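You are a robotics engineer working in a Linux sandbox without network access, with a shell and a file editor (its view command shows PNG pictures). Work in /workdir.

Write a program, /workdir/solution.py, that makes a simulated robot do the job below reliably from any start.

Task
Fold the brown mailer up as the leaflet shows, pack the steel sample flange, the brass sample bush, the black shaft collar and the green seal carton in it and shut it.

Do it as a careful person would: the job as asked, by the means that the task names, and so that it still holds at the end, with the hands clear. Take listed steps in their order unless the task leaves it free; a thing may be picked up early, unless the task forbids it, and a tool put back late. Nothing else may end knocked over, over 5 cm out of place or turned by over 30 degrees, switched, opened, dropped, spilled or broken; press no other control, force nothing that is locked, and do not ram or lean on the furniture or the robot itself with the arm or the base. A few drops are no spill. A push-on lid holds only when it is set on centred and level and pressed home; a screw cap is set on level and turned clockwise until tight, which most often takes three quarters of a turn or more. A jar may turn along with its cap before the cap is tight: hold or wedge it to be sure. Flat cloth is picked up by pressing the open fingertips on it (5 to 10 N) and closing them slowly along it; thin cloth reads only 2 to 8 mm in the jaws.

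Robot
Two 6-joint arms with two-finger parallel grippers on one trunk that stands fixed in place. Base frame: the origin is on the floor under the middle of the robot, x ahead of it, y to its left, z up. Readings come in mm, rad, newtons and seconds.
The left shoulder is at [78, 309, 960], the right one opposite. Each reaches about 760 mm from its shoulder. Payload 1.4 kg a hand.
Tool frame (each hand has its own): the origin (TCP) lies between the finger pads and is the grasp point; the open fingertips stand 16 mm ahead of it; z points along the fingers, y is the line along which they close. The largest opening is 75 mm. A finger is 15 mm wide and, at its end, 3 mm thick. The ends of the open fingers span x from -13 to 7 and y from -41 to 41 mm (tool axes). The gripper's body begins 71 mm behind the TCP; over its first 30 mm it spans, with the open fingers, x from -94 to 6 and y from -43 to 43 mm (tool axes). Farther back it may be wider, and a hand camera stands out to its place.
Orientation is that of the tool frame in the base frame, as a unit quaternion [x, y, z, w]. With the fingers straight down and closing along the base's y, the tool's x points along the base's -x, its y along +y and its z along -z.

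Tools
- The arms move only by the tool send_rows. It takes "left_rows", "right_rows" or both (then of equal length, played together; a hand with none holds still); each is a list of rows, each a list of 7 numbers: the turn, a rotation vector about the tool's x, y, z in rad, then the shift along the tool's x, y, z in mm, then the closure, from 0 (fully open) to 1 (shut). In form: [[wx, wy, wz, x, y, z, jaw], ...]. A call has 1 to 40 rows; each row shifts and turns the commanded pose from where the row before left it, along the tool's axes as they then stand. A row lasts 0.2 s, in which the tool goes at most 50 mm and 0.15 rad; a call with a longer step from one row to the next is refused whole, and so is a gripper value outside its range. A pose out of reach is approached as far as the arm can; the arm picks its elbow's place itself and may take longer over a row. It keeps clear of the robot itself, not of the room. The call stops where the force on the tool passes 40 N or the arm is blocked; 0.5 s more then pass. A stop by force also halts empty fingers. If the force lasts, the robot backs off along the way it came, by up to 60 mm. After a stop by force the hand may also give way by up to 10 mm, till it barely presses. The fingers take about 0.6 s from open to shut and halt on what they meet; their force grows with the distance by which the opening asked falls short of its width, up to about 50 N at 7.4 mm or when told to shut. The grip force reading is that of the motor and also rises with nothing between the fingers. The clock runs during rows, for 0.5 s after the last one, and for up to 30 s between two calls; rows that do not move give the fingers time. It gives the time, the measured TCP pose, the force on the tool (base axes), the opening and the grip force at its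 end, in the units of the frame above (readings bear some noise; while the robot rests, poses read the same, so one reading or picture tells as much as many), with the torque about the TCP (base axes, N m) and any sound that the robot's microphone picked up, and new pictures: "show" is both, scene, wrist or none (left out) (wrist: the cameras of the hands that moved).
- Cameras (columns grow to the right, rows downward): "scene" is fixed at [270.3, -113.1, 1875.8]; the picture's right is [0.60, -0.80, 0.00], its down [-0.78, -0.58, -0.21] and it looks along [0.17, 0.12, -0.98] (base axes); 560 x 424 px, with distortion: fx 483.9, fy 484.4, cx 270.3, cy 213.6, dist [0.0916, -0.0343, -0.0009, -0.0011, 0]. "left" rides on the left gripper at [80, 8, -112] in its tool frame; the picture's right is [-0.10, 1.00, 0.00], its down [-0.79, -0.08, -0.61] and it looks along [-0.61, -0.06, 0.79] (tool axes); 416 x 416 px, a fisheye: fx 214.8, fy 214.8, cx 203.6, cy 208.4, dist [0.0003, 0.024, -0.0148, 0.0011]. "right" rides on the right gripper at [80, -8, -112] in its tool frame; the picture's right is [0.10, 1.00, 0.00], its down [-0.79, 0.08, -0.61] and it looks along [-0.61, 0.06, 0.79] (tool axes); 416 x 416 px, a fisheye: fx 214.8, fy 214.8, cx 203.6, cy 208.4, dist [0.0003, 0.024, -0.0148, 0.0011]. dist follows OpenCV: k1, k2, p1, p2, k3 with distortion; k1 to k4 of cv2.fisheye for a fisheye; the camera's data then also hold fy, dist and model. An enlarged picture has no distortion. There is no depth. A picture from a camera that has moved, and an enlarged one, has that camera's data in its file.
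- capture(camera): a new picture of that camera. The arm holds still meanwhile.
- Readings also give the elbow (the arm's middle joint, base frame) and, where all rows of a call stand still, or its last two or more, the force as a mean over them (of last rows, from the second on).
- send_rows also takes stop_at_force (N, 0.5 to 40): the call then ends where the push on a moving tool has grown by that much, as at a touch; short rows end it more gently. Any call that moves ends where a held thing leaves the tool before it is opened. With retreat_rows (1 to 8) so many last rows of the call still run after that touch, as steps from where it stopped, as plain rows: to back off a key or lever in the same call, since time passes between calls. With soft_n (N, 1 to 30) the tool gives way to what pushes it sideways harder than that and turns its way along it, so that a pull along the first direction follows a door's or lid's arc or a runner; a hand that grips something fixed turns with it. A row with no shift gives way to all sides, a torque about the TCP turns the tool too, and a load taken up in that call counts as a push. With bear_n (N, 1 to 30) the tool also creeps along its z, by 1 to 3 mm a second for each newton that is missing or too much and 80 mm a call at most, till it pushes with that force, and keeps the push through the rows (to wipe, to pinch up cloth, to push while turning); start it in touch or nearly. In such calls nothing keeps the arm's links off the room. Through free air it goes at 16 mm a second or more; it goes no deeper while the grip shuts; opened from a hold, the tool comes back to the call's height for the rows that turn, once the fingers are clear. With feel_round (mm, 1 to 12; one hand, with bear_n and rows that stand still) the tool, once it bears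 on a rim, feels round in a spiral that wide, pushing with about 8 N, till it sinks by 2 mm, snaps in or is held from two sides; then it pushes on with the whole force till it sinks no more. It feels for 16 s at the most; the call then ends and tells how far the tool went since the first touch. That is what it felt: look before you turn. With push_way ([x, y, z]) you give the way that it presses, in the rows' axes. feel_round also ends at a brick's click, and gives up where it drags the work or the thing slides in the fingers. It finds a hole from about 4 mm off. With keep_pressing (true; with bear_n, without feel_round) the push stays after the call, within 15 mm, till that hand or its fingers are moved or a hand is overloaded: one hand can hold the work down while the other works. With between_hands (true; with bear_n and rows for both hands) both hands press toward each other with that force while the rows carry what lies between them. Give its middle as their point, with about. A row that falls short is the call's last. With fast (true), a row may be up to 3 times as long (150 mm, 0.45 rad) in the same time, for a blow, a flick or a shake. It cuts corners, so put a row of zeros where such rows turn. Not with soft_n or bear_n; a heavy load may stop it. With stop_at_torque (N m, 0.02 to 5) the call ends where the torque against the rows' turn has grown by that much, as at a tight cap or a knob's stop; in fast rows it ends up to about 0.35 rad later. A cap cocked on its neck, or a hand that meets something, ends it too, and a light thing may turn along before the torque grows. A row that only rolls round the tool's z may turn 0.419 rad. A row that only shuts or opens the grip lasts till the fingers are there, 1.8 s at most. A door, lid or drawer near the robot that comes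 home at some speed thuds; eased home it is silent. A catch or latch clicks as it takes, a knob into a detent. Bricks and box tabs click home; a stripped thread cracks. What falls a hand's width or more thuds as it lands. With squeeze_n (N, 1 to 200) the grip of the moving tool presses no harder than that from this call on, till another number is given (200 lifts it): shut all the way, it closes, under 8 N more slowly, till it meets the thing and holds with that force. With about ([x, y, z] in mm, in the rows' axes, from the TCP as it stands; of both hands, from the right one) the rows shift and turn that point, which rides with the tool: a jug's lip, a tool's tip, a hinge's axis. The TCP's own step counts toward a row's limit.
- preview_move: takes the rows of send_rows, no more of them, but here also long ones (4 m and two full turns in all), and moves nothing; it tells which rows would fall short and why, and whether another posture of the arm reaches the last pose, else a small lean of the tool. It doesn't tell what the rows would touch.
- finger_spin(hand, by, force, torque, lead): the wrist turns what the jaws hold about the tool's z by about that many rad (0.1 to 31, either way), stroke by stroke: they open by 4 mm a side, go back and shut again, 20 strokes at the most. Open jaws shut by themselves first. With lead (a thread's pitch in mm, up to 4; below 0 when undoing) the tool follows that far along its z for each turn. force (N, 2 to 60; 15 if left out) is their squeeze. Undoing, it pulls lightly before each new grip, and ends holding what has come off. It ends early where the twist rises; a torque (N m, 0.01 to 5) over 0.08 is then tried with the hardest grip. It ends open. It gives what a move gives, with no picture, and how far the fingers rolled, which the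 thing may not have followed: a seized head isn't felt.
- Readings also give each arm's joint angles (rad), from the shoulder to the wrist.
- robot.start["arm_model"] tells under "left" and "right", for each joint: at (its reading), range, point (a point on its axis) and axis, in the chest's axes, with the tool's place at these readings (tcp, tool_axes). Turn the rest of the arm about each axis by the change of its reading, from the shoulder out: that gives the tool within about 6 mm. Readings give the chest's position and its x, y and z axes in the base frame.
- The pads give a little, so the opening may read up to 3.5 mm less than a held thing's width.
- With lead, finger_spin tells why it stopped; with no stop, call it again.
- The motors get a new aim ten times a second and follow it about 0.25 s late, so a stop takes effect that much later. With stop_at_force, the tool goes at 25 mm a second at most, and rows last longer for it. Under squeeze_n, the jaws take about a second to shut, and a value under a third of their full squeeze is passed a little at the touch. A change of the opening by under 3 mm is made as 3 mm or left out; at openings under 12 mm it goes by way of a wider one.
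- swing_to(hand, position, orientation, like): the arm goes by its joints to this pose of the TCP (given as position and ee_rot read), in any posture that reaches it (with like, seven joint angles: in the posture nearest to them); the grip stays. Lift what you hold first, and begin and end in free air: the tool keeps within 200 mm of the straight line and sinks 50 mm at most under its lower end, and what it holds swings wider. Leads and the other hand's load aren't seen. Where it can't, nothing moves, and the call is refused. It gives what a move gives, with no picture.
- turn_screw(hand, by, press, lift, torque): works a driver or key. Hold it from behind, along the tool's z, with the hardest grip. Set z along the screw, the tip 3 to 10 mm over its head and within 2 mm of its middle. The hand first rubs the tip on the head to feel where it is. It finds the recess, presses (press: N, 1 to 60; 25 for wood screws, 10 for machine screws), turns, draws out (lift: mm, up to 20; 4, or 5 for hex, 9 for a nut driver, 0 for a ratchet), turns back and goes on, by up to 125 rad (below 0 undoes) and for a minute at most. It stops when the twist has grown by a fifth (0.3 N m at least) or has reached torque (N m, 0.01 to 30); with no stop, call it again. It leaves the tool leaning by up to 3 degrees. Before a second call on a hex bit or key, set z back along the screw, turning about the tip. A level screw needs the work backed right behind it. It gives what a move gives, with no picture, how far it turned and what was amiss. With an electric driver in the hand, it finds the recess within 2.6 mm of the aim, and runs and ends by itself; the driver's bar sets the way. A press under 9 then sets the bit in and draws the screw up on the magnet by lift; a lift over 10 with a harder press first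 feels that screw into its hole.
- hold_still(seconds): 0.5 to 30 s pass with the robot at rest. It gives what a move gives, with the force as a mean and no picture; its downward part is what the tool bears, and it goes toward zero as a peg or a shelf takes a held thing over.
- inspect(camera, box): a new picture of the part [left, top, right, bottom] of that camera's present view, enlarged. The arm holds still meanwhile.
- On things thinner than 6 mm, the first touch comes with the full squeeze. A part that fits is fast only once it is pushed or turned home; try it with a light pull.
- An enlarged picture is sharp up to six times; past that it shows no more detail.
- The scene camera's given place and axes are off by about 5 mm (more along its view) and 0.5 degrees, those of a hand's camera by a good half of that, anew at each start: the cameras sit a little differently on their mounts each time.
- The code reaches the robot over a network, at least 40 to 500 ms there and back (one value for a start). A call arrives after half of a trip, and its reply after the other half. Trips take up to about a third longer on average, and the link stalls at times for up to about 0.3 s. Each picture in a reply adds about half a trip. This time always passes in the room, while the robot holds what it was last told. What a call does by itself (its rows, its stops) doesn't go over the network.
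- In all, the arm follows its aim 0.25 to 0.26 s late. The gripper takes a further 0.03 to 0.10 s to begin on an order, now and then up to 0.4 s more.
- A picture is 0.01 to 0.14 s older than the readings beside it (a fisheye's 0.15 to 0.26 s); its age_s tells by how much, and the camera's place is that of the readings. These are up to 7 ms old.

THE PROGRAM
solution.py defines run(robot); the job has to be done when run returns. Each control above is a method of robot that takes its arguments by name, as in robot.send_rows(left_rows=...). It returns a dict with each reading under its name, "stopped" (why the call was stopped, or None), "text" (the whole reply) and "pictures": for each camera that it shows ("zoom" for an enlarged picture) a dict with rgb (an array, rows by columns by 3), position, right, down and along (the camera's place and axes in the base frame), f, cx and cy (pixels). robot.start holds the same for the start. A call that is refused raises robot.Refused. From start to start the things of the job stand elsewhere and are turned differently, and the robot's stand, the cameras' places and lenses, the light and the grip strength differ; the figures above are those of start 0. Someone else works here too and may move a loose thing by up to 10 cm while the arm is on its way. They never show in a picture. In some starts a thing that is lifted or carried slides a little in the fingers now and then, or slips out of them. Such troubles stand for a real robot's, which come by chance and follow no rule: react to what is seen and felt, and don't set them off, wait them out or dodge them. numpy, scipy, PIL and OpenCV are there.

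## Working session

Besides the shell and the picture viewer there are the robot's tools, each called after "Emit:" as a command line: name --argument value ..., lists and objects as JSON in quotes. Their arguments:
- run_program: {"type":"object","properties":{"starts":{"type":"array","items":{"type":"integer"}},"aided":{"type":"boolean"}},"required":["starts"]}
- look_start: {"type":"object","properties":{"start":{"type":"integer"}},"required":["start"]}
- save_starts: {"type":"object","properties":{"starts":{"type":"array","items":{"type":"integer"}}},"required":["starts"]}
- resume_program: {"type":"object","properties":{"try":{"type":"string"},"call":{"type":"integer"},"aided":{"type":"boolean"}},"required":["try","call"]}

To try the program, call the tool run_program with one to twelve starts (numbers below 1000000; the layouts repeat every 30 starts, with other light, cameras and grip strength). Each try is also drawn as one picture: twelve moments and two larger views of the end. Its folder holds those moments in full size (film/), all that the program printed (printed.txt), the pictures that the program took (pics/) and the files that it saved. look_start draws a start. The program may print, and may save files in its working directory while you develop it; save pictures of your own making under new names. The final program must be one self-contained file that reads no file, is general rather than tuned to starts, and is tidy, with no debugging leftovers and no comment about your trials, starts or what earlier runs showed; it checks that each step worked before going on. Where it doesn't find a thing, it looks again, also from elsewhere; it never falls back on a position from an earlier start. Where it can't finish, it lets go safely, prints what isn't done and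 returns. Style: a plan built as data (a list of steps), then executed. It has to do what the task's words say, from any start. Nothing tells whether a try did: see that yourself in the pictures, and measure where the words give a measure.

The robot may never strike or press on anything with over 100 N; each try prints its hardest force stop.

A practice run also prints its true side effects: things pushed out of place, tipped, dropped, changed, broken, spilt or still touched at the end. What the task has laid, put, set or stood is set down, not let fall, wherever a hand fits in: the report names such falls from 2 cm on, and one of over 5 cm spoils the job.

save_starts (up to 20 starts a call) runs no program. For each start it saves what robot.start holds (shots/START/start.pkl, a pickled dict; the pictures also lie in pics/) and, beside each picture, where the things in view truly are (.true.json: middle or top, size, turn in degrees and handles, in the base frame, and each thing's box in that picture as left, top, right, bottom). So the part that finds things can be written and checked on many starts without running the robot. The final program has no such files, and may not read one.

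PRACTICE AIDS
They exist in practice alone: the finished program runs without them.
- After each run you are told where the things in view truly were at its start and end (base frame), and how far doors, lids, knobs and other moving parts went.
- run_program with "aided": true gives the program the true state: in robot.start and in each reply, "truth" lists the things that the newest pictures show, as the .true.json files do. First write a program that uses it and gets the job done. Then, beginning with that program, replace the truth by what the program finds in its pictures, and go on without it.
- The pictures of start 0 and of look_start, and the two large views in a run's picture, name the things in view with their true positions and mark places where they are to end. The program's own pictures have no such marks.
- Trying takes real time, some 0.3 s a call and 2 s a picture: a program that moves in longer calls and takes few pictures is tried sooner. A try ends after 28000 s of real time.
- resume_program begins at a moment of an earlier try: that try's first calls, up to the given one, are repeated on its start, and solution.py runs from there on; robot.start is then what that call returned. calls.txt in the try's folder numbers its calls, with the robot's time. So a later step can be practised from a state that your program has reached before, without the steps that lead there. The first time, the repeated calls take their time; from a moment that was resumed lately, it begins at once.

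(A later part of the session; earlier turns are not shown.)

```bash
cd /workdir && cat src/e_fold.py
```

```text
# ---------------------------------------------------------------- front and back wall

def hook_edge(job, s, edge, inward, R, push):
    """Sets a fingertip on the table behind an edge of the blank and leans it on that edge."""
    at, p = finger(R, -inward, 75), edge - inward * 7
    job.swing({s: Aim(p + Z * 70, R, 75, at=at)})
    job.go({s: Aim(p + Z * 14, at=at)})
    job.go({s: [Aim(p, at=at), Aim(force=-Z * 2, at=at)]}, 8)
    p = job.arm[s].place() + inward * 10
    aims = [Aim(p, force=inward * f - Z * (3 - i / 2), at=at) for i, f in enumerate(np.linspace(3, push, 4)[1:])]
    job.go({s: aims, -s: job.brace(-s, inward * push / 2)}, 3, hold=1)
    return at, job.arm[s].place() - edge


def wall_push(job, name, u, height, angle):
    """A point on the outside of the front or back wall at that angle, and the way to push there."""
    side = 1 if name == 'back' else -1
    p, R = on_panel(name, (u, side * (51.5 + height), -2.5), {name: angle})
    return job.box.point(p), job.box.way(R[:, 2])


def bend_wall(job, s, name, u, rest, leans):
    """Pushes a wall from the angle at which it rests far past upright, so that it springs back to upright."""
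    path = []
    for a in np.linspace(rest, 142, 12):
        p, way = wall_push(job, name, u, 43, a)
        R = job.box.hand(11, s * np.interp(a, (95, 155), leans), 180)
        path.append((Aim(p, R), way, crease_moment(180, a) / 45 * np.clip((a - rest + 8) / (13 + .7 * rest), 0, 1)))
    job.sweep(s, path, 4, brace=.5)


def ease_wall(job, s, name):
    """Follows a bent wall as it springs back, and leaves it."""
    u, v, z = job.box.local(job.arm[s].place())
    height, aims = np.hypot(-s * v - 51.5, z), []
    for a in (130, 110, 90, 65):
        p, way = wall_push(job, name, u, height, a)
        aims.append(Aim(p, force=way * max(a - 80, 0) / 14))
    job.go({s: aims + [Aim(job.box.point(u, -s * 185, 85))]}, 15)


def lift_front(job, u):
    """Hooks the front wall's edge and lifts it. Tells whether the finger stayed with the wall."""
    box, aims = job.box, []
    at, off = hook_edge(job, 1, box.point(u, -109, 0), box.way(Y), box.hand(5, 10, 180), 11)
    for a in np.arange(8, 65, 8):
        p, R = on_panel('front', vec(u, -109, 0) + off @ box.R, {'front': a})
        way = box.way(R[:, 2]) * crease_moment(180, a) / 43
        aims.append(Aim(box.point(p) + .3 * way, force=box.way(R[:, 1]) * 11 + way, at=at))
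    job.go({1: aims, -1: [job.brace(-1, aim.force / 2) for aim in aims]}, 8)
    p = job.arm[1].place()
    job.go({1: [Aim(p, at=at), Aim(p + box.way(0, -45, 10), at=at)], -1: job.brace(-1, Z)})
    _, v, z = box.local(p)
    reached = np.degrees(np.arctan2(z, -51.5 - v))
    if reached < 108:
        job.folds['front'] = .6 * (reached - 13)
    return reached < 108


def fold_front(job):
    """The left hand holds the blank; the right lifts the front wall, bends it over and stays on it."""
    box, u = job.box, 25
    spot = box.point(u, 32, 3)
    job.swing({-1: Aim(spot + Z * 80, box.hand(10, -38, 180), 0)})
    job.go({-1: Aim(spot + Z * 11)})
    job.arm[-1].steady = -Z * 18
    job.go({-1: [Aim(spot), job.brace(-1, Z)]}, 8)
    if job.folds.get('front', 0) < 15:
        any(lift_front(job, u) for _ in range(3))
    job.swing({1: Aim(box.point(u, -150, 60), box.hand(11, 55, 180), 0)})
    job.go({1: Aim(box.point(u, -128, 12))})
    job.go({1: [Aim(box.point(u, -118, 4)), Aim(box.point(u, -103, 4))]}, 8)
    bend_wall(job, 1, 'front', u, np.clip(job.folds.get('front', 0) - 6, 18, 45), (55, 45))
    job.go({1: Aim(wall_push(job, 'front', u, 43, 148)[0], force=box.way(0, 10, -17)), -1: job.brace(-1, box.way(0, 4, 0))},
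           hold=2)
    p = job.arm[-1].place()
    job.arm[1].steady = box.way(0, 5, -19)
    job.go({1: Aim(job.arm[1].place(), force=job.arm[1].steady), -1: [Aim(p), Aim(p + Z * 50)]})
    job.go({-1: Aim(job.box.point(10, 200, 90))})
    job.look({'front': 144, 'right front ear': -15, 'left front ear': -15})
    job.need('front', 120)


def lift_lid(job, u):
    """Hooks the flap's edge and lifts it, which leaves the lid standing a little off the table."""
    box = job.box
    at, off = hook_edge(job, -1, box.point(u, 260.5, 0), -box.way(Y), box.hand(5, -10, 180), 6.5)
    path = []
    for a in np.linspace(0, 26, 9)[1:]:
        k = min(1, a / 15)
        p = on_panel('flap', (u, 260.5, 0), {'back': a, 'lid': 14 * k, 'flap': 6 * k})[0]
        way = unit(vec(u, 51.5, 1.5) - p)
        path.append((Aim(box.point(p) + off, force=box.way(way) * 6.5, at=at), box.way(np.cross(way, X)), 1.2 * k))
    job.sweep(-1, path, 4, brace=.5, settle=0)
    p = job.arm[-1].place()
    job.go({-1: [Aim(p, at=at), Aim(p + box.way(0, 70, 10), at=at)]}, 20)
    job.go({-1: Aim(box.point(u, 300, 70), box.hand(11, -55, 180), 0)})
    job.look({'back': 3, 'lid': 12, 'flap': 0})


def fold_back(job):
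    """The left hand gets under the lid by its flap, raises the back wall with it and bends that over too."""
    u, tries = 10, 0
    while on_panel('flap', (0, 260, 0), job.folds)[0][2] < 18:
        if tries == 3:
            raise Trouble('the lid does not come off the table')
        lift_lid(job, u)
        tries += 1
    box = job.box
    job.go({-1: Aim(box.point(u, 300, 70), box.hand(11, -55, 180), 0)})

    def round_crease(a, radius):
        return box.point(u, 51.5 + radius * cosd(a), 1.5 + radius * sind(a))
    job.go({-1: [Aim(box.point(u, 285, 12)), Aim(round_crease(3, 174))]}, 20)
    job.sweep(-1, [(Aim(round_crease(a, 176)), box.way(0, -sind(a), cosd(a)), crease_moment(180, .72 * a) / 176)
                   for a in np.arange(14, 113, 14)], 4, 25, brace=.5, settle=0)
    job.go({-1: [Aim(round_crease(a, 180)) for a in (95, 75, 55, 35)]
            + [Aim(round_crease(22, 190)), Aim(box.point(u, 130, 26))]}, 25)
    bend_wall(job, -1, 'back', u, 40, (55, 40))
    job.go({-1: Aim(wall_push(job, 'back', u, 43, 149)[0], force=box.way(0, -6, -16))}, hold=2)
    job.hands.wait(15)
    ease_wall(job, -1, 'back')
    ease_wall(job, 1, 'front')
    job.swing({s: view(s, y=-s * 40) for s in SIDE})
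    job.folds.update({name: -8 for name in PANELS if 'ear' in name})
    job.look({'front': 85, 'back': 80, 'lid': 0}, 25)
    job.need('front', 66)
    job.need('back', 65)
    job.folds['front'] = max(job.folds['front'], 83)


# ---------------------------------------------------------------- holding the mailer

def astride(box, name, point, folds, lean, back=0., **aim):
    """A hand with a finger on either face of an upright panel, leaning outward, drawn back by so much."""
    s, up = np.sign(point)
    p, R = on_panel(name, (*point, 1.5), folds)
    R = box.R @ R @ axes((-s * sind(lean), -up * cosd(lean), 0), (s, 0, 0))
    return Aim(box.point(p) - R[:, 2] * back, R, at=TCP, **aim)


def front_grip(box, s, lean, back=0., **aim):
    return astride(box, 'front', (s * 53, -85.5), {'front': 88}, lean, back, **aim)


def pinch(job, s, what, thickness=(.8, 6)):
    job.go({s: Aim(opening=0, at=job.arm[s].aim.at)}, hold=2, squeeze_n=200)
    if not thickness[0] < job.arm[s].opening < thickness[1]:
        raise Trouble('the %s is not in the fingers' % what)
    job.holds[s] = what


def hold_front(job, s, lean=28):
    """Holds the mailer down by its front wall with this hand."""
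    if job.holds[s] != 'front wall' or job.arm[s].opening < .8:
        job.free_hands()
        job.look({'front': job.folds['front']})
        job.swing({s: front_grip(Frame(job.box.o, job.box.yaw, TABLE + 35), s, lean, 50, opening=30)})
        job.go({s: front_grip(job.box, s, lean, 50)})
        job.go({s: front_grip(job.box, s, lean)}, 15)
        pinch(job, s, 'front wall')
    job.go({s: front_grip(job.box, s, lean, force=-Z * 14)})
    job.look({'front': 88})


def turn_mailer(job, lean=16):
    """Takes the mailer by its front wall and turns that toward the robot."""
    if job.holds[-1] != 'front wall':
        job.swing({1: aside(1)})
        job.go({-1: [Aim(job.box.point(-145, 170, 150), job.box.hand(10, -20, 110), 30), Aim(job.box.point(-145, 0, 150)),
                     Aim(job.box.point(-110, -55, 130), job.box.hand(15, -10, 130))]})
        job.go({-1: [front_grip(place, -1, lean, 50) for place in (Frame(job.box.o, job.box.yaw, TABLE + 30), job.box)]})
        job.go({-1: front_grip(job.box, -1, lean)}, 15)
        pinch(job, -1, 'front wall')
    for _ in range(3):
        box = job.box
        shift, turn = WORK_PLACE.o - box.o, wrap(WORK_PLACE.yaw - box.yaw)
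        if norm(shift) < 10 and abs(turn) < 4:
            return
        way = [Frame(box.o + shift * t, box.yaw + turn * t, TABLE + 2 * (t < 1)) for t in np.linspace(0, 1, 10)[1:]]
        job.go({-1: [front_grip(place, -1, lean) for place in way]}, hold=2)
        job.swing({1: view(1)})
        job.box = WORK_PLACE
        job.look(slip=20)
    raise Trouble('the mailer does not follow the hand')


# ---------------------------------------------------------------- ears and side walls

def fold_ear(job, s, wall):
    """Pushes an ear round with the shut fingers, far past square. The back wall sways meanwhile."""
    box, name, side = job.box, '%s %s ear' % (SIDE[s], wall), 1 if wall == 'back' else -1

    def hand(a):
        if wall == 'front':
            return box.hand(-s * 50, 0, 90 - s * 90)
        inward, backward, camera = [np.interp(a, (15, 30, 45, 60, 75, 90, 110, 130, 155), x) for x in (
            (60, 60, 60, 60, 57, 52, 45, 35, 25), (0, 10, 28, 42, 48, 52, 55, 56, 54), (0, 4, 12, 20, 30, 35, 25, 10, 5))]
        return box.hand(-s * inward, backward, 270 - s * camera)

    def spot(a, off=0.):
        out, up = (np.interp(a, (50, 100), (33, 29)), np.interp(a, (60, 100, 150), (17, 20, 16))) if wall == 'back' else (
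            29, np.interp(a, (90, 148), (22, 16)))
        back = np.interp(a, (0, 15, 40, 80, 116, 153), (84, 94, 94, 88, 76, 64))
        p, R = on_panel(name, (s * (90 + out), side * (51.5 + up), -3.5 - off), {'front': 88, 'back': back, name: a})
        return box.point(p), box.way(R[:, 2])
    p = spot(-12, 15)[0]
    if wall == 'back':
        job.swing({s: Aim(box.point(s * 190, 0, 140), hand(0), 0)}, hold=0)
    job.swing({s: Aim(p + box.way(s * 55, 4 * side, 50), hand(0), 0)})
    job.go({s: [Aim(p + box.way(s * 30, 4 * side, 5)), Aim(p)]}, 20)
    job.sweep(s, [(Aim(spot(a)[0], hand(a)), spot(a)[1], .8 * crease_moment(52, a) / 30)
                  for a in np.linspace(-6, 160, 12)], 3)
    job.hands.wait(4)
    job.go({s: [Aim(spot(a)[0], hand(a + 15), force=spot(a)[1] * (a - 80) / 45) for a in (130, 110)]
            + [Aim(spot(88, 6)[0], hand(100)), Aim(spot(88, 30)[0] + box.way(0, -side * 12, 22))]}, 15)
    job.folds[name] = 82


def is_raised(job, s):
    return job.folds.get(SIDE[s] + ' outer', 0) > 30


def fold_ears(job, s):
    if is_raised(job, s):
        return
    hold_front(job, -s)
    for wall in ('back', 'front'):
        fold_ear(job, s, wall)
    job.stand_back(s)
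    job.look({'back': 66})


def roll_point(job, s, outer, top, inner, along, v=0., off=-3.5):
    """A point outside the inner wall with the side folded so; the way to push there, and the way along the wall."""
    side = SIDE[s]
    folds = {side + ' outer': outer, side + ' top': top, side + ' inner': inner}
    p, R = on_panel(side + ' inner', (s * (158.1 + along), v, off), folds)
    return job.box.point(p), job.box.way(R[:, 2]), job.box.way(s * R[:, 0])


def raise_side(job, s):
    """The holding hand tips the mailer; the other gets under this side and pushes it up."""
    if is_raised(job, s):
        return
    hold_front(job, -s, 14)
    box, side, held, v = job.box, SIDE[s], job.arm[-s].aim, -15
    tip, pivot = box.R @ rot(Y, -s * 9) @ box.R.T, box.point(-s * 93, 0, 0)
    job.swing({s: Aim(box.point(s * 250, v, 60), box.hand(-s * 54, 0, 270), 0)})
    job.go({-s: Aim(pivot + tip @ (held.p - pivot), tip @ held.R, at=TCP), s: Aim(box.point(s * 240, v, 16))})
    job.go({s: [Aim(box.point(s * 225, v, 9)), Aim(box.point(s * 194, v, 9))]}, 15)
    job.go({-s: [Aim(held.p, held.R, at=TCP), held]})
    path = []
    for outer in np.linspace(12, 90, 8):
        p, way, _ = roll_point(job, s, outer, min(outer / 2, 12), 5, 35, v)
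        path.append((Aim(p), way, crease_moment(105, outer) / 100))
    job.sweep(s, path, 4, 18)
    job.go({s: [Aim(roll_point(job, s, outer, 8, 2, 35, v)[0]) for outer in (70, 50, 30)]
            + [Aim(box.point(s * 235, v, 70))]}, 20)
    job.stand_back(s)
    job.folds.update({side + ' top': 4, side + ' inner': 0, side + ' front ear': 84, side + ' back ear': 80})
    job.look({side + ' outer': 45, 'back': job.folds['back']})
    job.need(side + ' outer', 32)


def wing_grip(box, s, back, lid, off=0., **aim):
    R = box.hand(-s * 50, -min(15 - off / 6, 90 - back - lid), 90 - s * 90)
    p, inward = on_panel('lid', (s * 70, 166, 1.5), {'back': back, 'lid': lid})[0], box.way(-s * 42, 0, 0)
    return Aim(box.point(p) - R[:, 2] * off, R, at=inward @ R, **aim)


def hold_wing(job, s):
    """Takes the lid by a wing, and by that holds the back wall upright and the mailer down."""
    if job.holds[s] != 'wing':
        job.free_hands()
        job.look({'back': job.folds['back']})
        box, back, lid = job.box, job.folds['back'], job.folds['lid']
        job.swing({s: wing_grip(box, s, back, lid, 70, opening=50)})
        job.go({s: wing_grip(box, s, back, lid)}, 20)
        pinch(job, s, 'wing')
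        job.go({s: [wing_grip(box, s, a, b, force=box.way(0, -f, -n))
                    for a, b, f, n in ((back, lid, 0, 8), ((back + 91) / 2, -3, 1, 10), (91, -7, 2, 13))]}, 10, hold=2)
    job.look({'back': 89, 'lid': 0})
    job.need('back', 82)


def roll_hand(job, s, lean):
    return job.box.hand(-s * lean, 27, 270)


def take_roll(job, s, u):
    """Lowers the open fingers astride the rolled side and shuts them."""
    job.go({s: Aim(job.box.point(u, -13, 20))}, 12)
    job.go({s: Aim(opening=0)}, hold=2, squeeze_n=200)


def press_roll(job, s, newtons):
    """Lets go of the rolled side, presses on the inner edge of its top with the shut fingers, and takes it again."""
    arm = job.arm[s]
    job.go({s: Aim(arm.place(), roll_hand(job, s, 0))}, hold=2)
    u = job.box.local(arm.place())[0]
    top = job.box.point(u - s * 1.5, -16, 62)
    job.go({s: Aim(opening=20)}, hold=1, squeeze_n=200)
    job.go({s: Aim(top + Z * 14)}, 15)
    job.go({s: Aim(top + Z * 7 + .8 * arm.lag() * (1, 1, 0), opening=0)}, hold=3)
    job.go({s: [Aim(arm.aim.p - Z * 8), Aim(force=-Z * newtons)]}, 5, hold=3)
    job.go({s: [Aim(force=-Z * 2), Aim(top + Z * 16), Aim(opening=22)]}, 10, hold=1)
    take_roll(job, s, u)


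def lock_tab(job, s):
    """Draws the tab into its slot by rocking and sliding the fingers, and presses it home till it clicks."""
    arm, side = job.arm[s], SIDE[s]
    job.folds.update({side + ' outer': 90, side + ' top': 75, side + ' inner': 105, side + ' front ear': 90,
                      side + ' back ear': 90, 'front': 88, 'back': 89})
    for newtons in (18, 22, 26):
        job.go({s: Aim(arm.aim.p, roll_hand(job, s, -8), force=-Z * 10)}, hold=2)
        job.go({s: Aim(arm.place(), roll_hand(job, s, -2))}, hold=4, squeeze_n=9)
        job.go({s: Aim(arm.aim.p - Z * 9, force=-Z * 12)}, hold=3)
        press_roll(job, s, newtons)
        if 'click' in job.hands.heard:
            job.locked.add(s)
            return job.folds.update({side + ' top': 92, side + ' inner': 88})
    raise Trouble('the tab has not clicked')


def roll_over(job, s):
    """Rolls the inner wall over the ears with one finger and pinches it to the outer wall."""
    box, arm, inward, v = job.box, job.arm[s], job.box.way(-s, 0, 0), -16

    def lean_on(which, p, lean, opening, force=(0, 0, 0)):
        R = roll_hand(job, s, lean)
        return Aim(p, R, opening, force, finger(R, which * inward, opening))
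    job.swing({s: lean_on(1, box.point(s * 225, v, 125), 40, 75)})
    job.go({s: [lean_on(1, box.point(s * 205, v, 70), 40, 75), lean_on(1, box.point(s * 175, v, 62), 40, 75)]})
    path = []
    for outer, top, inner, opening, lean in ((48, 4, 0, 75, 40), (64, 6, 2, 75, 28), (80, 9, 4, 75, 20), (90, 20, 6, 75, 20),
                                             (90, 35, 9, 75, 24), (90, 48, 12, 75, 28), (90, 60, 24, 75, 32),
                                             (90, 68, 36, 70, 35), (90, 72, 43, 66, 36), (90, 75, 48, 62, 36)):
        p, way, along = roll_point(job, s, outer, top, inner, 32, v, -2)
        push = crease_moment(97, top) / 48
        path.append((lean_on(1, p, lean, opening, along * push * .6 * (inner > 20)), way, push))
    job.sweep(s, path, 2, settle=0)
    job.go({s: lean_on(1, arm.aim.p, 36, 45, arm.aim.force)})
    p = arm.place(finger(arm.aim.R, -inward, 45))
    job.go({s: [lean_on(-1, p, 29, 38, -Z * 2), lean_on(-1, p, 20, 32, -Z * 2)]})
    p = box.point(s * 89.8, v + 3, 20)
    for _ in range(3):
        job.go({s: Aim(p + inward * 9, roll_hand(job, s, -2), 28)}, 6)
        job.go({s: [Aim(p + inward * 6, roll_hand(job, s, 0), 22), Aim(p + inward * 3, roll_hand(job, s, 5), 16),
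                    Aim(p, roll_hand(job, s, 9), 8)]}, 3, hold=2, squeeze_n=200)
        if arm.opening < 12:
            break
    job.go({s: Aim(p, roll_hand(job, s, 2))})
    job.go({s: Aim(arm.place(), opening=0)}, hold=2)


def roll_side(job, s):
    """Rolls a side over and locks it, and then holds the mailer by it."""
    side = SIDE[s]
    if s in job.locked:
        return
    if job.holds[-s] != 'side wall':
        hold_wing(job, -s)
        job.look({side + ' outer': job.folds[side + ' outer']})
        job.need(side + ' outer', 22)
    job.hands.heard = ''
    if job.folds[side + ' top'] + job.folds[side + ' inner'] < 160:
        roll_over(job, s)
    else:
        job.swing({s: Aim(job.box.point(s * 85, -35, 110), roll_hand(job, s, 0), 36)})
        take_roll(job, s, s * 87)
    lock_tab(job, s)
    job.go({s: Aim(job.arm[s].place(), force=-Z * 12)}, hold=2)
    job.holds[s] = 'side wall'
    job.let_go(-s)
    job.stand_back(-s)
    job.look()
```

```bash
cd /workdir && cat src/c_motion.py src/d_job.py
```

```text
# ---------------------------------------------------------------- the arms

TCP, TIP = vec(0, 0, 0), vec(0, 0, 16)
STIFFNESS = vec(80, 80, 80, 10, 10, 10)                                   # N m / rad
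FRICTION = vec((4, 13, 8, 12, 9, 8), (-4, -17, -11, -10, -8, -8)) / 1000  # rad, going up and going down
BACKLASH = np.radians((.15, .07, .05, .07, .06, .06))
# An arm's flaws: joint zeros (degrees), shift of its base, shift and turn of its camera on the mount.
FLAW_SPREAD = vec(1, .8, .8, 5, 2.5, 2.5, 25, 15, 10, 3, 3, 3, .3, .3, .3)


def jaw_for(opening):
    return 1 - opening / 75


def finger(R, toward, opening):
    """The inner corner, in tool axes, of the fingertip that lies toward that side."""
    return vec(0, np.sign(R[:, 1] @ toward) * opening / 2, 16)


class Aim:
    """A waypoint: the tool's point `at` goes to p, turned R, and pushes with `force`. None keeps what was."""

    def __init__(self, p=None, R=None, opening=None, force=(0, 0, 0), at=TIP):
        self.p, self.R, self.opening, self.force, self.at = p, R, opening, vec(force), at


class Arm:
    """One arm: its kinematics, how it is truly built, and what it was last told."""

    def __init__(self, name, start):
        model, chest = start['arm_model'][name], vec(start['chest position'])
        self.name, self.joints = name, [i for i, axis in enumerate(model['axis']) if norm(axis) > .5]
        self.zero, self.range, self.points = [vec(model[k])[self.joints] for k in ('at', 'range', 'point')]
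        self.points = self.points + chest
        self.axes = vec([unit(model['axis'][i]) for i in self.joints])
        self.tool = vec(model['tcp']) + chest, Rotation.from_matrix(vec(model['tool_axes']).T).as_matrix()
        self.flaws, self.way, self.aim, self.steady = np.zeros(15), np.zeros(6), Aim(), np.zeros(3)
        self.gains = None
        self.read(start)
        self.restart()

    def nominal(self, q):
        """TCP, tool axes, and the joints' points and axes, as the readings have them."""
        R, t, points, turns = np.eye(3), np.zeros(3), [], []
        for axis, point, angle in zip(self.axes, self.points, q - self.zero):
            points.append(R @ point + t)
            turns.append(R @ axis)
            r = turn_by(axis * angle)
            R, t = R @ r, t + R @ (point - r @ point)
        return R @ self.tool[0] + t, R @ self.tool[1], vec(points), vec(turns)

    def true(self, q, at=TCP, flaws=None):
        """Where that point of the tool truly is, the tool's axes, and the Jacobian of both."""
        flaws = self.flaws if flaws is None else flaws
        p, R, points, turns = self.nominal(q + np.radians(flaws[:6]))
        p = p + R @ at
        return p + flaws[6:9], R, np.vstack([np.cross(turns, p - points).T, turns.T])

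    def solve(self, p, R, at=TCP, seed=vec(.4, .6, 1.6, .7, 1.55, 0), flaws=None):
        """Joint angles for a pose, and the miss in mm and degrees. At a joint's limit the turn gives way."""
        q, low, high = seed.copy(), self.range[:, 0] + .05, self.range[:, 1] - .05
        for _ in range(40):
            here, turned, J = self.true(q, at, flaws)
            miss = np.r_[p - here, 40 * turn_of(R @ turned.T)]
            J[3:] *= 40
            d = np.linalg.solve(J.T @ J + 4 * np.eye(6), J.T @ miss)
            J[:, (q <= low) & (d < 0) | (q >= high) & (d > 0)] = 0
            d = np.linalg.solve(J.T @ J + 4 * np.eye(6), J.T @ miss)
            q = np.clip(q + d * min(1, .3 / (np.abs(d).max() + 1e-9)), low, high)
            if np.abs(d).max() < 2e-5:
                break
        return q, norm(miss[:3]), np.degrees(norm(miss[3:]) / 40)

    def slack(self, q):
        """How far the joints stay from their limits."""
        return np.minimum(q - self.range[:, 0], self.range[:, 1] - q).min()

    def read(self, reply):
        self.reading = vec(reply[self.name + '_position']), Rotation.from_quat(reply[self.name + '_ee_rot']).as_matrix()
        self.q = vec(reply[self.name + '_joint angles'])[self.joints]
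        self.force, self.opening = vec(reply[self.name + '_ft_force']), reply[self.name + '_opening']

    def restart(self):
        """Takes up the pose at which the arm stands; what it is told to hold is then known only roughly."""
        self.told, self.goal, self.doubt = self.reading, self.q - BACKLASH * self.way, 1.
        p, R, _ = self.true(self.goal, self.aim.at)
        self.aim = Aim(p, R, self.opening if self.aim.opening is None else self.aim.opening, at=self.aim.at)

    def astray(self):
        """Whether the hand stands farther from its goal than friction explains."""
        return norm(self.reading[0] - self.nominal(self.goal + BACKLASH * self.way)[0]) > 9

    def settle(self):
        """In free air, what is left of the miss is an error in the pose thought to be commanded."""
        p, R = self.nominal(self.goal + BACKLASH * self.way)[:2]
        self.told = (self.told[0] + self.doubt * (self.reading[0] - p),
                     turn_by(self.doubt * turn_of(self.reading[1] @ R.T)) @ self.told[1])
        self.doubt = max(.2, self.doubt / (1 + self.doubt))

    def place(self, at=None):
        """Where a point of the tool has got to."""
        return self.true(self.q - BACKLASH * self.way, self.aim.at if at is None else at)[0]

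    def lag(self):
        return self.aim.p - self.place()

    def give(self, way):
        """mm per newton by which the aimed point yields along that direction."""
        lever = self.true(self.goal, self.aim.at)[2][:3].T @ way
        return (lever * lever / STIFFNESS).sum() / 1000

    def command(self, q, aim):
        """The pose to ask for so that the soft joints get to q, against their friction and the aim's force."""
        self.way, self.goal = np.where(np.abs(q - self.goal) > 3e-4, np.sign(q - self.goal), self.way), q
        torque = self.true(q, aim.at)[2][:3].T @ aim.force / 1000
        q = q + torque / STIFFNESS + np.abs(self.way) * np.where(self.way > 0, *FRICTION) + BACKLASH * self.way
        return (*self.nominal(np.clip(q, self.range[:, 0] + .02, self.range[:, 1] - .02))[:2], jaw_for(aim.opening))

    def camera_pose(self, q, mount, flaws):
        p, R, _ = self.true(q, mount + flaws[9:12], flaws)
        return p, R @ turn_by(np.radians(flaws[12:]))

    def camera(self, picture):
        """The hand's picture, with the posture, mount and tool axes that it was taken with."""
        cam, (p, R) = with_colours(picture, self.gains), self.reading
        return self.corrected({**cam, 'q': self.q - BACKLASH * self.way, 'mount': (cam['position'] - p) @ R, 'axes': R,
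                               'load': norm(self.aim.force)})

    def corrected(self, cam):
        """The camera where it truly was."""
        place, turned = self.camera_pose(cam['q'], cam['mount'], self.flaws)
        return moved_camera(cam, place - cam['position'], turned @ cam['axes'].T)

    def camera_slope(self, q, mount):
        """How the camera's place and turn change with each flaw."""
        p, R = self.camera_pose(q, mount, self.flaws)
        poses = [self.camera_pose(q, mount, self.flaws + .05 * e) for e in np.eye(15)]
        return vec([np.r_[a - p, np.degrees(turn_of(b @ R.T))] for a, b in poses]).T / .05

    def learn(self, sights):
        """Fits the flaws to sights (posture, mount, place, axes, covariance). Gives each sight's misfit."""
        for attempt in range(6):
            info, pull, misfits = np.diag(FLAW_SPREAD ** -2), -self.flaws / FLAW_SPREAD ** 2, []
            for q, mount, p, R, cover in sights:
                place, turned = self.camera_pose(q, mount, self.flaws)
                miss, slope = np.r_[p - place, np.degrees(turn_of(R @ turned.T))], self.camera_slope(q, mount)
                weight = np.linalg.inv(cover + np.diag([.5] * 3 + [.03] * 3))
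                misfits.append(miss @ weight @ miss / 6)
                weight /= 1 + misfits[-1] / 2 * (attempt > 1)
                info, pull = info + slope.T @ weight @ slope, pull + slope.T @ weight @ miss
            self.flaws = self.flaws + np.linalg.solve(info, pull)
        return vec(misfits)


class Hands:
    """Both arms, moved by waypoints in true coordinates. Side +1 is the right arm, -1 the left."""

    def __init__(self, robot):
        self.robot, self.heard = robot, ''
        self.arm = {s: Arm(name, robot.start) for s, name in SIDE.items()}

    def go(self, paths, step=30, hold=0, **options):
        """Takes each hand of {side: aims} through its aims along straight lines, both in step."""
        paths = {s: aims if isinstance(aims, list) else [aims] for s, aims in paths.items()}
        poses = {s: [] for s in paths}
        for i in range(max(map(len, paths.values()))):
            legs, count = {}, 1
            for s, aims in paths.items():
                new, old = aims[min(i, len(aims) - 1)], self.arm[s].aim
                begin = old.p + old.R @ (new.at - old.at)
                new = Aim(begin if new.p is None else new.p, old.R if new.R is None else new.R,
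                          old.opening if new.opening is None else new.opening, new.force, new.at)
                legs[s] = begin, old, new, turn_of(new.R @ old.R.T)
                count = max(count, norm(new.p - begin) / step, norm(legs[s][3]) / .11, norm(new.force - old.force) / 4)
            count = int(np.ceil(count))
            for s, (begin, old, new, turn) in legs.items():
                arm = self.arm[s]
                for t in np.arange(1, count + 1) / count:
                    aim = Aim(begin + t * (new.p - begin), turn_by(turn * t) @ old.R,
                              old.opening + t * (new.opening - old.opening), old.force + t * (new.force - old.force), new.at)
                    poses[s].append(arm.command(arm.solve(aim.p, aim.R, aim.at, arm.goal)[0], aim))
                arm.aim = new
        self.send(poses, hold, **options)

    def swing(self, aims, hold=1, **options):
        """Takes each hand of {side: aim} through free air by its joints."""
        ends = {s: self.arm[s].solve(aim.p, aim.R, aim.at)[0] for s, aim in aims.items()}
        count = 1 + int(max(np.abs((q - self.arm[s].goal) * (1.2, 1.2, 1.2, 1, 1, 1)).max() for s, q in ends.items()) / .1)
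        poses = {}
        for s, aim in aims.items():
            arm = self.arm[s]
            arm.aim = Aim(aim.p, aim.R, arm.aim.opening if aim.opening is None else aim.opening, at=aim.at)
            poses[s] = [arm.command(q, arm.aim) for q in np.linspace(arm.goal, ends[s], count + 1)[1:]]
        self.send(poses, hold, **options)
        if any(self.arm[s].astray() for s in aims):
            self.wait(.5)
        for s in aims:
            if not self.arm[s].astray() or self.catch_up(s, poses[s][-1], **options):
                self.arm[s].settle()

    def catch_up(self, s, pose, **options):
        """Makes good a large miss. If that does not help, the arm is held up rather than mistold, and it is undone."""
        arm = self.arm[s]
        told, arm.doubt = arm.told, 1.
        arm.settle()
        mended = arm.told
        self.send({s: [pose]}, 2, **options)
        if not arm.astray():
            return True
        self.send({s: [(*mended, pose[2])]}, 1, **options)
        arm.told = told
        return False

    def rows(self, poses):
        """Rows through the poses, and for each row the pose that it heads for."""
        rows, heads, here = {s: [] for s in poses}, [], {s: self.arm[s].told for s in poses}
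        for i, goals in enumerate(zip(*poses.values())):
            goals = dict(zip(poses, goals))
            turns = {s: turn_of(here[s][1].T @ goals[s][1]) for s in poses}
            count = 1 + int(max(max(norm(goals[s][0] - here[s][0]) / 49, norm(turns[s]) / .148) for s in poses))
            heads += [i] * count
            for s, (p, R, jaw) in goals.items():
                for k in range(count):
                    shift = (p - here[s][0]) / count @ here[s][1] @ turn_by(turns[s] * k / count)
                    rows[s].append(np.r_[turns[s] / count, shift, np.clip(jaw, 0, 1)].round(6).tolist())
                here[s] = p, R
        return rows, heads

    def send(self, poses, hold, carrying=False, **options):
        """Plays the poses. Card that slides in the fingers stops a call; unless carrying, the move then goes on."""
        poses = {s: path + path[-1:] * hold for s, path in poses.items()}
        for _ in range(5):
            held = {s: (*arm.told, jaw_for(arm.aim.opening)) for s, arm in self.arm.items()}
            rows, heads = self.rows(poses)
            for first in range(0, len(heads), 40):
                reply = self.robot.send_rows(**{SIDE[s] + '_rows': r[first:first + 40] for s, r in rows.items()}, **options)
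                self.take(reply)
                if reply['stopped']:
                    break
            else:
                for s, path in poses.items():
                    self.arm[s].told = path[-1][:2]
                return
            if carrying or 'left the tool' not in reply['stopped']:
                break
            row = re.search(r'row (\d+)', reply['text'])
            done = heads[min(len(heads) - 1, first + int(row.group(1)) - 1)] if row else 0
            left = heads[-1] + 1 - done
            poses = {s: poses[s][done:] if s in poses else [held[s]] * left for s in self.arm}
            for arm in self.arm.values():
                arm.told, arm.doubt = arm.reading, 1.
        for arm in self.arm.values():
            arm.restart()
        raise Trouble('a move was stopped: ' + reply['stopped'])

    def take(self, reply):
        self.heard += ''.join(re.findall(r'heard:.*', reply['text']))
        for arm in self.arm.values():
            arm.read(reply)

    def wait(self, seconds):
        self.take(self.robot.hold_still(seconds=seconds))

    def picture(self, s):
        return self.arm[s].camera(self.robot.capture(camera=SIDE[s])['pictures'][SIDE[s]])


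# ---------------------------------------------------------------- what all steps share

FLAT_PLACE, WORK_PLACE = Frame((405, -45), 0), Frame((395, 0), -90)
# A waypoint of a push on card, and what the other hand does meanwhile.
Push = namedtuple('Push', 'aim way newtons other', defaults=[None])


def view(s, x=WORK_PLACE.o[0] - 20, y=0):
    """The open hand above its own side, its camera looking in at the mailer."""
    return Aim(vec(x, y - s * 110, TABLE + 180), WORLD.hand(0, s * 25, -s * 90), 75)


def aside(s):
    """The open hand well out of the way, its camera looking over its side of the table."""
    return Aim(vec(400, -s * 380, TABLE + 210), WORLD.hand(25, 0, 180), 75)


class Job:
    """The hands, and what is known of the mailer and the samples."""

    def __init__(self, robot):
        self.robot, self.hands = robot, Hands(robot)
        self.arm, self.go, self.swing = self.hands.arm, self.hands.go, self.hands.swing
        self.box, self.folds, self.samples, self.packed = None, {}, {}, set()
        self.holds, self.grip, self.locked, self.over_foot = {1: None, -1: None}, None, set(), 5

    def look(self, doubtful={}, slip=10):
        """Measures the mailer's place and creases. Doubtful creases are given with the angles they should have."""
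        cams, folds = [self.hands.picture(s) for s in SIDE], {**self.folds, **doubtful}
        fit = fit_mailer(cams, self.box, folds, doubtful, slip)
        elsewhere = better_place(cams, fit.box, folds)
        if elsewhere:
            other = fit_mailer(cams, elsewhere, folds, doubtful, 10)
            fit = max(fit, other, key=lambda f: f.edges)
        if fit.edges < 50:
            raise Trouble('the mailer is not seen where it should be')
        self.box, self.folds = fit.box, fit.folds
        return fit.cams

    def need(self, name, least):
        if self.folds.get(name, 0) < least:
            raise Trouble('the %s panel stands at %.0f degrees only' % (name, self.folds.get(name, 0)))

    def brace(self, s, push):
        """The aim with which a holding hand bears a level push on the mailer."""
        return Aim(force=self.arm[s].steady - push * (1, 1, 0), at=self.arm[s].aim.at)

    def sweep(self, s, path, chunk, step=12, brace=0., settle=1):
        """Pushes card along a path, pushing more or less by the lag that is read after each chunk of it."""
        arm, extra = self.arm[s], 0
        chunks = [path[i:i + chunk] for i in range(0, len(path), chunk)]
        for i, part in enumerate(chunks + [path[-1:]] * settle):
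            paths = {s: []}
            for aim, way, newtons, other in (Push(*push) for push in part):
                force = way * max(newtons + extra, 0)
                paths[s].append(Aim(aim.p + .3 * force, aim.R, aim.opening, aim.force + force, aim.at))
                if other or brace:
                    paths.setdefault(-s, []).append(other or self.brace(-s, brace * (aim.force + force)))
            self.go(paths, step)
            if norm(arm.lag()) > 24:
                raise Trouble('the card does not give way as it should')
            if brace and norm(self.arm[-s].lag()) > 20:
                raise Trouble('the holding hand has slipped')
            lag = arm.lag() @ way
            extra += np.clip(.7 * lag / arm.give(way), -3, 3)
            if i >= len(chunks) - 1 and lag < 2.5:
                break

    def let_go(self, s):
        """Eases off, opens a little and draws the hand back along its fingers."""
        arm = self.arm[s]
        at, opening = arm.aim.at, min(75, arm.opening + 22)
        self.go({s: [Aim(arm.place(), at=at), Aim(opening=opening, at=at)]}, hold=2, squeeze_n=200)
        self.go({s: Aim(arm.aim.p - arm.aim.R[:, 2] * 75 + Z * 10, at=at)})
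        self.holds[s] = None

    def stand_back(self, *sides):
        """Lifts the hands and takes them to where their cameras see the mailer."""
        self.go({s: Aim(vec(*self.arm[s].aim.p[:2], max(self.arm[s].aim.p[2], TABLE + 130)), at=self.arm[s].aim.at)
                 for s in sides}, 45)
        self.swing({s: view(s) for s in sides})

    def free_hands(self):
        for s in SIDE:
            if self.arm[s].place(TIP)[2] < TABLE + 150:
                self.let_go(s)
        self.stand_back(1, -1)


# ---------------------------------------------------------------- getting ready

def search_blank(job, cams):
    fit = fit_outline(cams, find_blank(cams), {}, (20, 5), {}, (2, .3), (9, 5, 3))
    if fit.edges < 100:
        raise Trouble('the blank is not found')
    job.box = fit.box


def see_blank(job):
    """Finds the blank with the scene camera or, failing that, with the right hand's."""
    try:
        search_blank(job, [with_colours(job.robot.capture(camera='scene')['pictures']['scene'])])
    except Trouble:
        job.swing({1: view(1)})
        search_blank(job, [job.hands.picture(1)])
        job.swing({1: aside(1)})


def find_mailer(job):
    job.go({s: Aim(arm.aim.p + Z * max(0, TABLE + 200 - arm.aim.p[2])) for s, arm in job.arm.items()})
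    job.swing({s: aside(s) for s in SIDE})
    see_blank(job)


def hand_points(arm, q):
    """The outermost points of a hand and its wrist."""
    p, R, joints, _ = arm.nominal(q)
    return np.vstack([p + vec((90, 0, -112), (-94, 0, -60), (0, 45, 16), (0, -45, 16), (-44, 0, -166)) @ R.T, joints[3]])


def in_free_air(arm, postures):
    points = np.vstack([hand_points(arm, q) for q in postures])
    return points[:, 2].min() > TABLE + 65 and 215 < points[:, 0].min() and points[:, 0].max() < 600


def telling_postures(job, s, count):
    """Postures over the work place that see the blank and together tell most about the arm's flaws."""
    arm, rng, mount, options = job.arm[s], np.random.default_rng(count), vec(80, 0, -112), []
    for _ in range(4000):
        R = WORLD.hand(rng.uniform(-35, 50), s * rng.uniform(-30, 50), 180 + s * rng.uniform(-50, 120))
        p = vec(rng.uniform(320, 500), s * rng.uniform(-220, 40), TABLE + rng.uniform(90, 170))
        sight = job.box.point(0, 45, 0) - p - R @ mount
        if len(options) < 50 and norm(sight) < 380 and unit(sight) @ R @ (-.3, 0, .95) > .93:
            q, miss, lean = arm.solve(p, R)
            if miss + lean < .5 and arm.slack(q) > .15 and in_free_air(arm, [q]):
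                options.append((q, arm.camera_slope(q, mount) * vec(1, 1, 1, 4, 4, 4)[:, None]))
    info, chosen = np.diag(FLAW_SPREAD ** -2), []
    while options and len(chosen) < count:
        q, slope = options.pop(int(np.argmax([np.linalg.slogdet(info + j.T @ j)[1] for _, j in options])))
        info = info + slope.T @ slope
        chosen.append(q)
    return sorted(chosen, key=lambda q: abs(q[5] - min(c[5] for c in chosen)))


def sight_of_blank(job, cam, rough):
    fit = fit_outline([aimed_at_blank(cam, job.box) if rough else cam], job.box, {}, (.01, .01), {}, (10, 3),
                      (20, 14, 9, 5, 3, 3) if rough else (9, 5, 3, 3))
    return cam['q'], cam['mount'], fit.cams[0]['position'], fit.cams[0]['axes'], fit.cover[-6:, -6:]


def calibrate(job, s):
    """Learns how far the hand and its camera truly lie from the readings, by looking at the blank from all round."""
    arm, taken, sights = job.arm[s], [], []
    for q in telling_postures(job, s, 8):
        if not in_free_air(arm, np.linspace(arm.goal, q, 8)):
            job.swing({s: view(s)}, hold=0)
        job.swing({s: Aim(*arm.true(q, TIP)[:2], 75)}, hold=2)
        taken.append(job.hands.picture(s))
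    job.swing({s: aside(s)})
    before = job.box
    see_blank(job)
    if norm(job.box.o - before.o) > 6 or abs(wrap(job.box.yaw - before.yaw)) > 2:
        raise Trouble('the blank has been moved')
    job.box, arm.flaws, arm.gains = before, np.zeros(15), np.median([cam['gains'] for cam in taken], 0)
    for rough in (True, False):
        sights = [sight_of_blank(job, arm.corrected(cam), rough) for cam in taken]
        misfits = arm.learn(sights)
    arm.aim = Aim(*arm.true(arm.goal, TIP)[:2], 75)
    if (misfits < 3).sum() < 6:
        raise Trouble('the pictures of the blank do not agree')


def centre_frame(job):
    """The scene camera has put the blank some mm off, which both arms have taken for a flaw of their own."""
    shift = np.mean([arm.flaws[6:9] for arm in job.arm.values()], 0) * (1, 1, 0)
    job.box = Frame(job.box.o - shift, job.box.yaw)
    for arm in job.arm.values():
        arm.flaws[6:9] -= shift
        arm.aim.p = arm.aim.p - shift


def off_slots(box, p):
    """How far a point lies from the two slots in the base, where a fingertip would stick."""
    u, v, _ = np.abs(box.local(p))
    return np.hypot(u - 87, max(v - 13, 0))


def drag(job, middle, turn, pull):
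    """Presses on the blank with both hands, takes its middle to that place and turns it. Gives the pull it takes."""
    start, press = job.box.point(0, 45, 3), -Z * 10
    near = -X * np.clip(start[0] - 470, 0, 45)
    above, stroke = {}, {}
    for s in SIDE:
        spoke = max((rot(Z, -turn / 2) @ (near - Y * s * reach) for reach in (95, 125, 65)),
                    key=lambda spoke: min(off_slots(job.box, start + spoke), 28))
        way = [start + (middle - start) * t + rot(Z, turn * t) @ spoke for t in np.linspace(0, 1, 7)]
        turns = [WORLD.hand(np.interp(p[0], (360, 420, 500), (6, 12, 25)), s * 20, 180) for p in way]
        above[s] = Aim(way[0] + Z * 70, turns[0], 0)
        stroke[s] = [Aim(way[0] + Z * 8), Aim(way[0]), Aim(force=press)]
        stroke[s] += [Aim(b, R, force=(b - a) / max(norm(b - a), 1) * pull + press)
                      for a, b, R in zip(way, way[1:], turns[1:])]
    job.swing(above, hold=0)
    job.go({s: aims[0] for s, aims in stroke.items()})
    job.go({s: aims[1:] for s, aims in stroke.items()}, 10, hold=1)
    behind = np.mean([arm.lag() @ (arm.aim.force - press) / pull for arm in job.arm.values()])
    job.go({s: [Aim(arm.place(), force=press), Aim(force=-Z * 2), Aim(arm.place() + Z * 60)] for s, arm in job.arm.items()})
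    return np.clip(pull + behind / 8, 2.5, 7)


def place_blank(job):
    """Drags the blank in front of the robot, the lid to the left: the long walls are then folded across the robot."""
    goal, pull = FLAT_PLACE.point(0, 45, 3), 4.5
    for tries in range(9):
        job.swing({s: view(s) for s in SIDE})
        try:
            search_blank(job, [job.hands.picture(s) for s in SIDE])
        except Trouble:
            find_mailer(job)
        off, turn = norm(job.box.point(0, 45, 3) - goal), wrap(FLAT_PLACE.yaw - job.box.yaw)
        if off < max(14, 2.5 * tries) and abs(turn) < max(5, tries + 1):
            return job.look()
        pull = drag(job, goal, 0 if off > 45 else np.clip(1.2 * turn, -60, 60), pull)
    raise Trouble('the blank does not follow the hands')
```

```bash
cd /workdir && cat dev/hold.py; cat dev/log.sh; python3 dev/hold.py 074; sh dev/log.sh 074 | head -60
```

```text
import re,glob,sys
for d in sorted(sum([glob.glob('/workdir/runs/%s*'%r) for r in sys.argv[1:]],[])):
    t=open(d+'/log.txt').read();P=re.split(r'(?m)^== ',t)
    a=[p for p in P if re.match(r'c\d+ t\d+ 7 fold',p)];b=[p for p in P if re.match(r'c\d+ t\d+ 8 fold',p)]
    if not a or not b: continue
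    R=lambda p:re.findall(r' R (\S+) e(\S+) F(\S+)',p);f=lambda r:'%s/%s/%s'%tuple(x.split(',',1)[1] for x in r)
    ra,rb=R(a[0]),R(b[0]);at=re.findall(r'@(\S+)',a[0])[-1:]+re.findall(r'@(\S+)',b[0])
    print(d[-11:].replace('_start','.').split('/')[-1],f(ra[-2]),'>',f(ra[-1]),'|',f(rb[0]),'>',f(rb[min(3,len(rb)-1)]),'|',*[x.split(',')[1] for x in at])
#!/bin/sh
d=$(ls -dt /workdir/runs/*${1}* | head -1); echo $d; cat $d/log.txt | tail -n ${2:-200}
074.34 -15,24/2,-3/-9,16 > -14,18/2,-6/-2,16 | -12,15/4,-9/-4,15 > -12,14/3,-10/-2,15 | -41 -31
/workdir/runs/074_start34
resumed at 328.6 329.7 step 7
== c173 t330 7 fold the front wall up
c174 L 25,32,85 e-0,-0,2 F-2,1,1 @400,-43,-3,0
c175 L 25,31,14 e-0,-1,0 F-2,1,2
c176 L 19,34,-4 e-6,2,-7 F-0,-1,16
c177 R 27,-116,71 e2,0,1 F-2,-1,-0
c178 R 25,-116,12 e-0,0,-2 F1,-1,0
c179 R 25,-116,0 e0,0,0 F-1,1,8
c180 R 25,-105,0 e-1,1,0 F-1,-12,2 L 20,32,-3 e-5,-0,-6 F-1,5,17
c181 R 22,-23,44 e-3,51,-6 F-2,-3,0 L 20,33,-3 e-5,1,-6 F1,5,17 fw=10
c182 R 23,-68,54 e2,0,-1 F3,2,-1 L 20,34,-4 e-5,2,-7 F1,3,17
c183 R 24,-117,69 e-1,-1,-1 F2,1,-1
c184 R 26,-115,14 e1,1,0 F1,-0,1
c185 R 26,-116,0 e1,0,0 F2,0,6
c186 R 24,-102,0 e-2,3,-0 F-2,-12,2 L 20,33,-3 e-5,1,-6 F1,5,19
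c187 R 24,-49,39 e0,24,-8 F0,-5,1 L 20,33,-3 e-5,1,-6 F1,3,15 fw=90
c188 R 25,-94,50 e1,0,1 F2,1,-0 L 19,34,-4 e-6,2,-7 F-0,2,16 fw=44
c189 R 23,-150,57 e-2,0,-3 F1,-0,0 op27
c190 R 25,-127,12 e-0,1,-0 F2,-1,0 op12
c191 R 24,-103,4 e-1,0,0 F3,-1,-2
c192 R 24,-65,43 e-1,4,2 F2,-2,-2 L 20,34,-3 e-5,2,-6 F0,1,17 fw=75
c193 R 24,-40,44 e-1,3,0 F-0,-4,1 L 20,34,-3 e-5,2,-6 F0,2,16 fw=107
c194 R 26,-20,33 e1,-1,3 F-0,-4,4 L 20,34,-4 e-5,2,-7 F-1,0,16 fw=135
c195 R 26,-20,32 e1,-0,2 F-1,-5,6 L 20,34,-4 e-5,2,-7 F-0,1,17 lfe=-4 rfe=-4
c196 R 25,-15,24 e0,2,-3 F-1,-9,16 L 20,33,-4 e-5,1,-7 F-3,5,17 lfe=-27 fw=147 rfe=-27
c197 R 25,-14,18 e0,2,-6 F0,-2,16 L 17,31,49 e-3,-2,3 F1,-0,-1 lfe=-54 fw=156 rfe=-54
c198 L 10,203,92 e0,3,2 F-1,0,-1 lfe=-69 fw=160 rfe=-69 @400,-41,-3,0
   look c200 err -1,0,-0.8 fw 155(160) rfe -1(-70) lfe -1(-70)
== c200 t377 8 fold the back wall up
c201 L 9,269,70 e-1,1,0 F-1,0,-0 lfe=-73 rfe=-73
c202 L 9,269,13 e-1,1,-1 F-1,-1,1
c203 L 7,268,-5 e-3,1,-5 F-1,0,5
c204 L 7,262,-5 e0,4,0 F1,6,4 R 29,-12,15 e1,4,-9 F-0,-4,15 lfe=-76 rfe=-76
c205 L 7,240,76 e0,-5,-1 F-0,5,-1 R 29,-13,15 e0,3,-9 F2,-4,16 bw=12 lid=13 fl=5
c206 L 8,208,117 e1,-10,-6 F0,3,0 R 28,-13,14 e0,3,-10 F-0,-5,16 lid=33
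c207 L 9,278,125 e1,0,-1 F2,0,-1 bw=0 fl=0
c208 L 12,301,70 e2,1,-0 F-2,-2,1
   look c210 err -2,-1,0.5 rfe 4(-76) lfe 3(-76) bw -0(0) lid 8(33) fl -0(0)
c211 L 10,300,68 e0,0,-2 F3,2,-2
c212 L 12,228,8 e2,2,-2 F2,3,-1 lid=15
c213 L 12,152,145 e2,2,-3 F2,1,-1 R 29,-12,14 e0,3,-10 F1,-2,15 bw=36 lid=30 fl=3
c214 R 29,-12,14 e0,3,-10 F1,-2,15 bw=93
c215 L 9,131,23 e-1,1,-3 F0,1,2 bw=41 lid=13
c216 L 10,64,47 e0,-6,6 F-1,2,-1 R 29,-10,15 e1,5,-9 F1,-4,15 bw=77
c217 L 11,44,43 e1,0,-1 F0,3,0 R 28,-11,14 e-1,4,-10 F-0,-4,15 bw=102
c218 L 9,26,29 e-1,6,-1 F-2,7,5 R 29,-11,15 e0,4,-10 F1,-4,16 bw=130 lid=1 fl=1
c219 L 8,24,28 e-2,5,-2 F-4,8,7 R 29,-11,15 e1,4,-9 F3,-4,16 bw=133 lid=-3
c220 L 6,22,22 e-4,5,-5 F-0,5,15 lbe=-5 bw=139 rbe=-5 lid=-12
c222 L 8,185,83 e1,-0,-2 F-1,-0,-1 lbe=-10 bw=82 rbe=-1 lid=-1
c223 R 29,-182,86 e0,3,1 F-0,1,-2 lfe=-44 fw=97 rfe=-44 lbe=-1 @397,-31,-5,0
   look c226 err 0,0,0.1 fw 72(97) rfe -9(-44) lfe -10(-44) bw 82(82) lid -2(-1)
== c226 t441 9 stop
virtual -14 5
c227 L -114,-61,129 e-7,8,-1 F-3,4,-0 op31
virtual -15 9
c230 L -113,-66,130 e-11,10,-0 F-4,5,0 op30
virtual -25 9
c233 L -117,-71,129 e-5,6,-1 F-5,5,-1 op30
== c235 t468 9 turn the mailer
```

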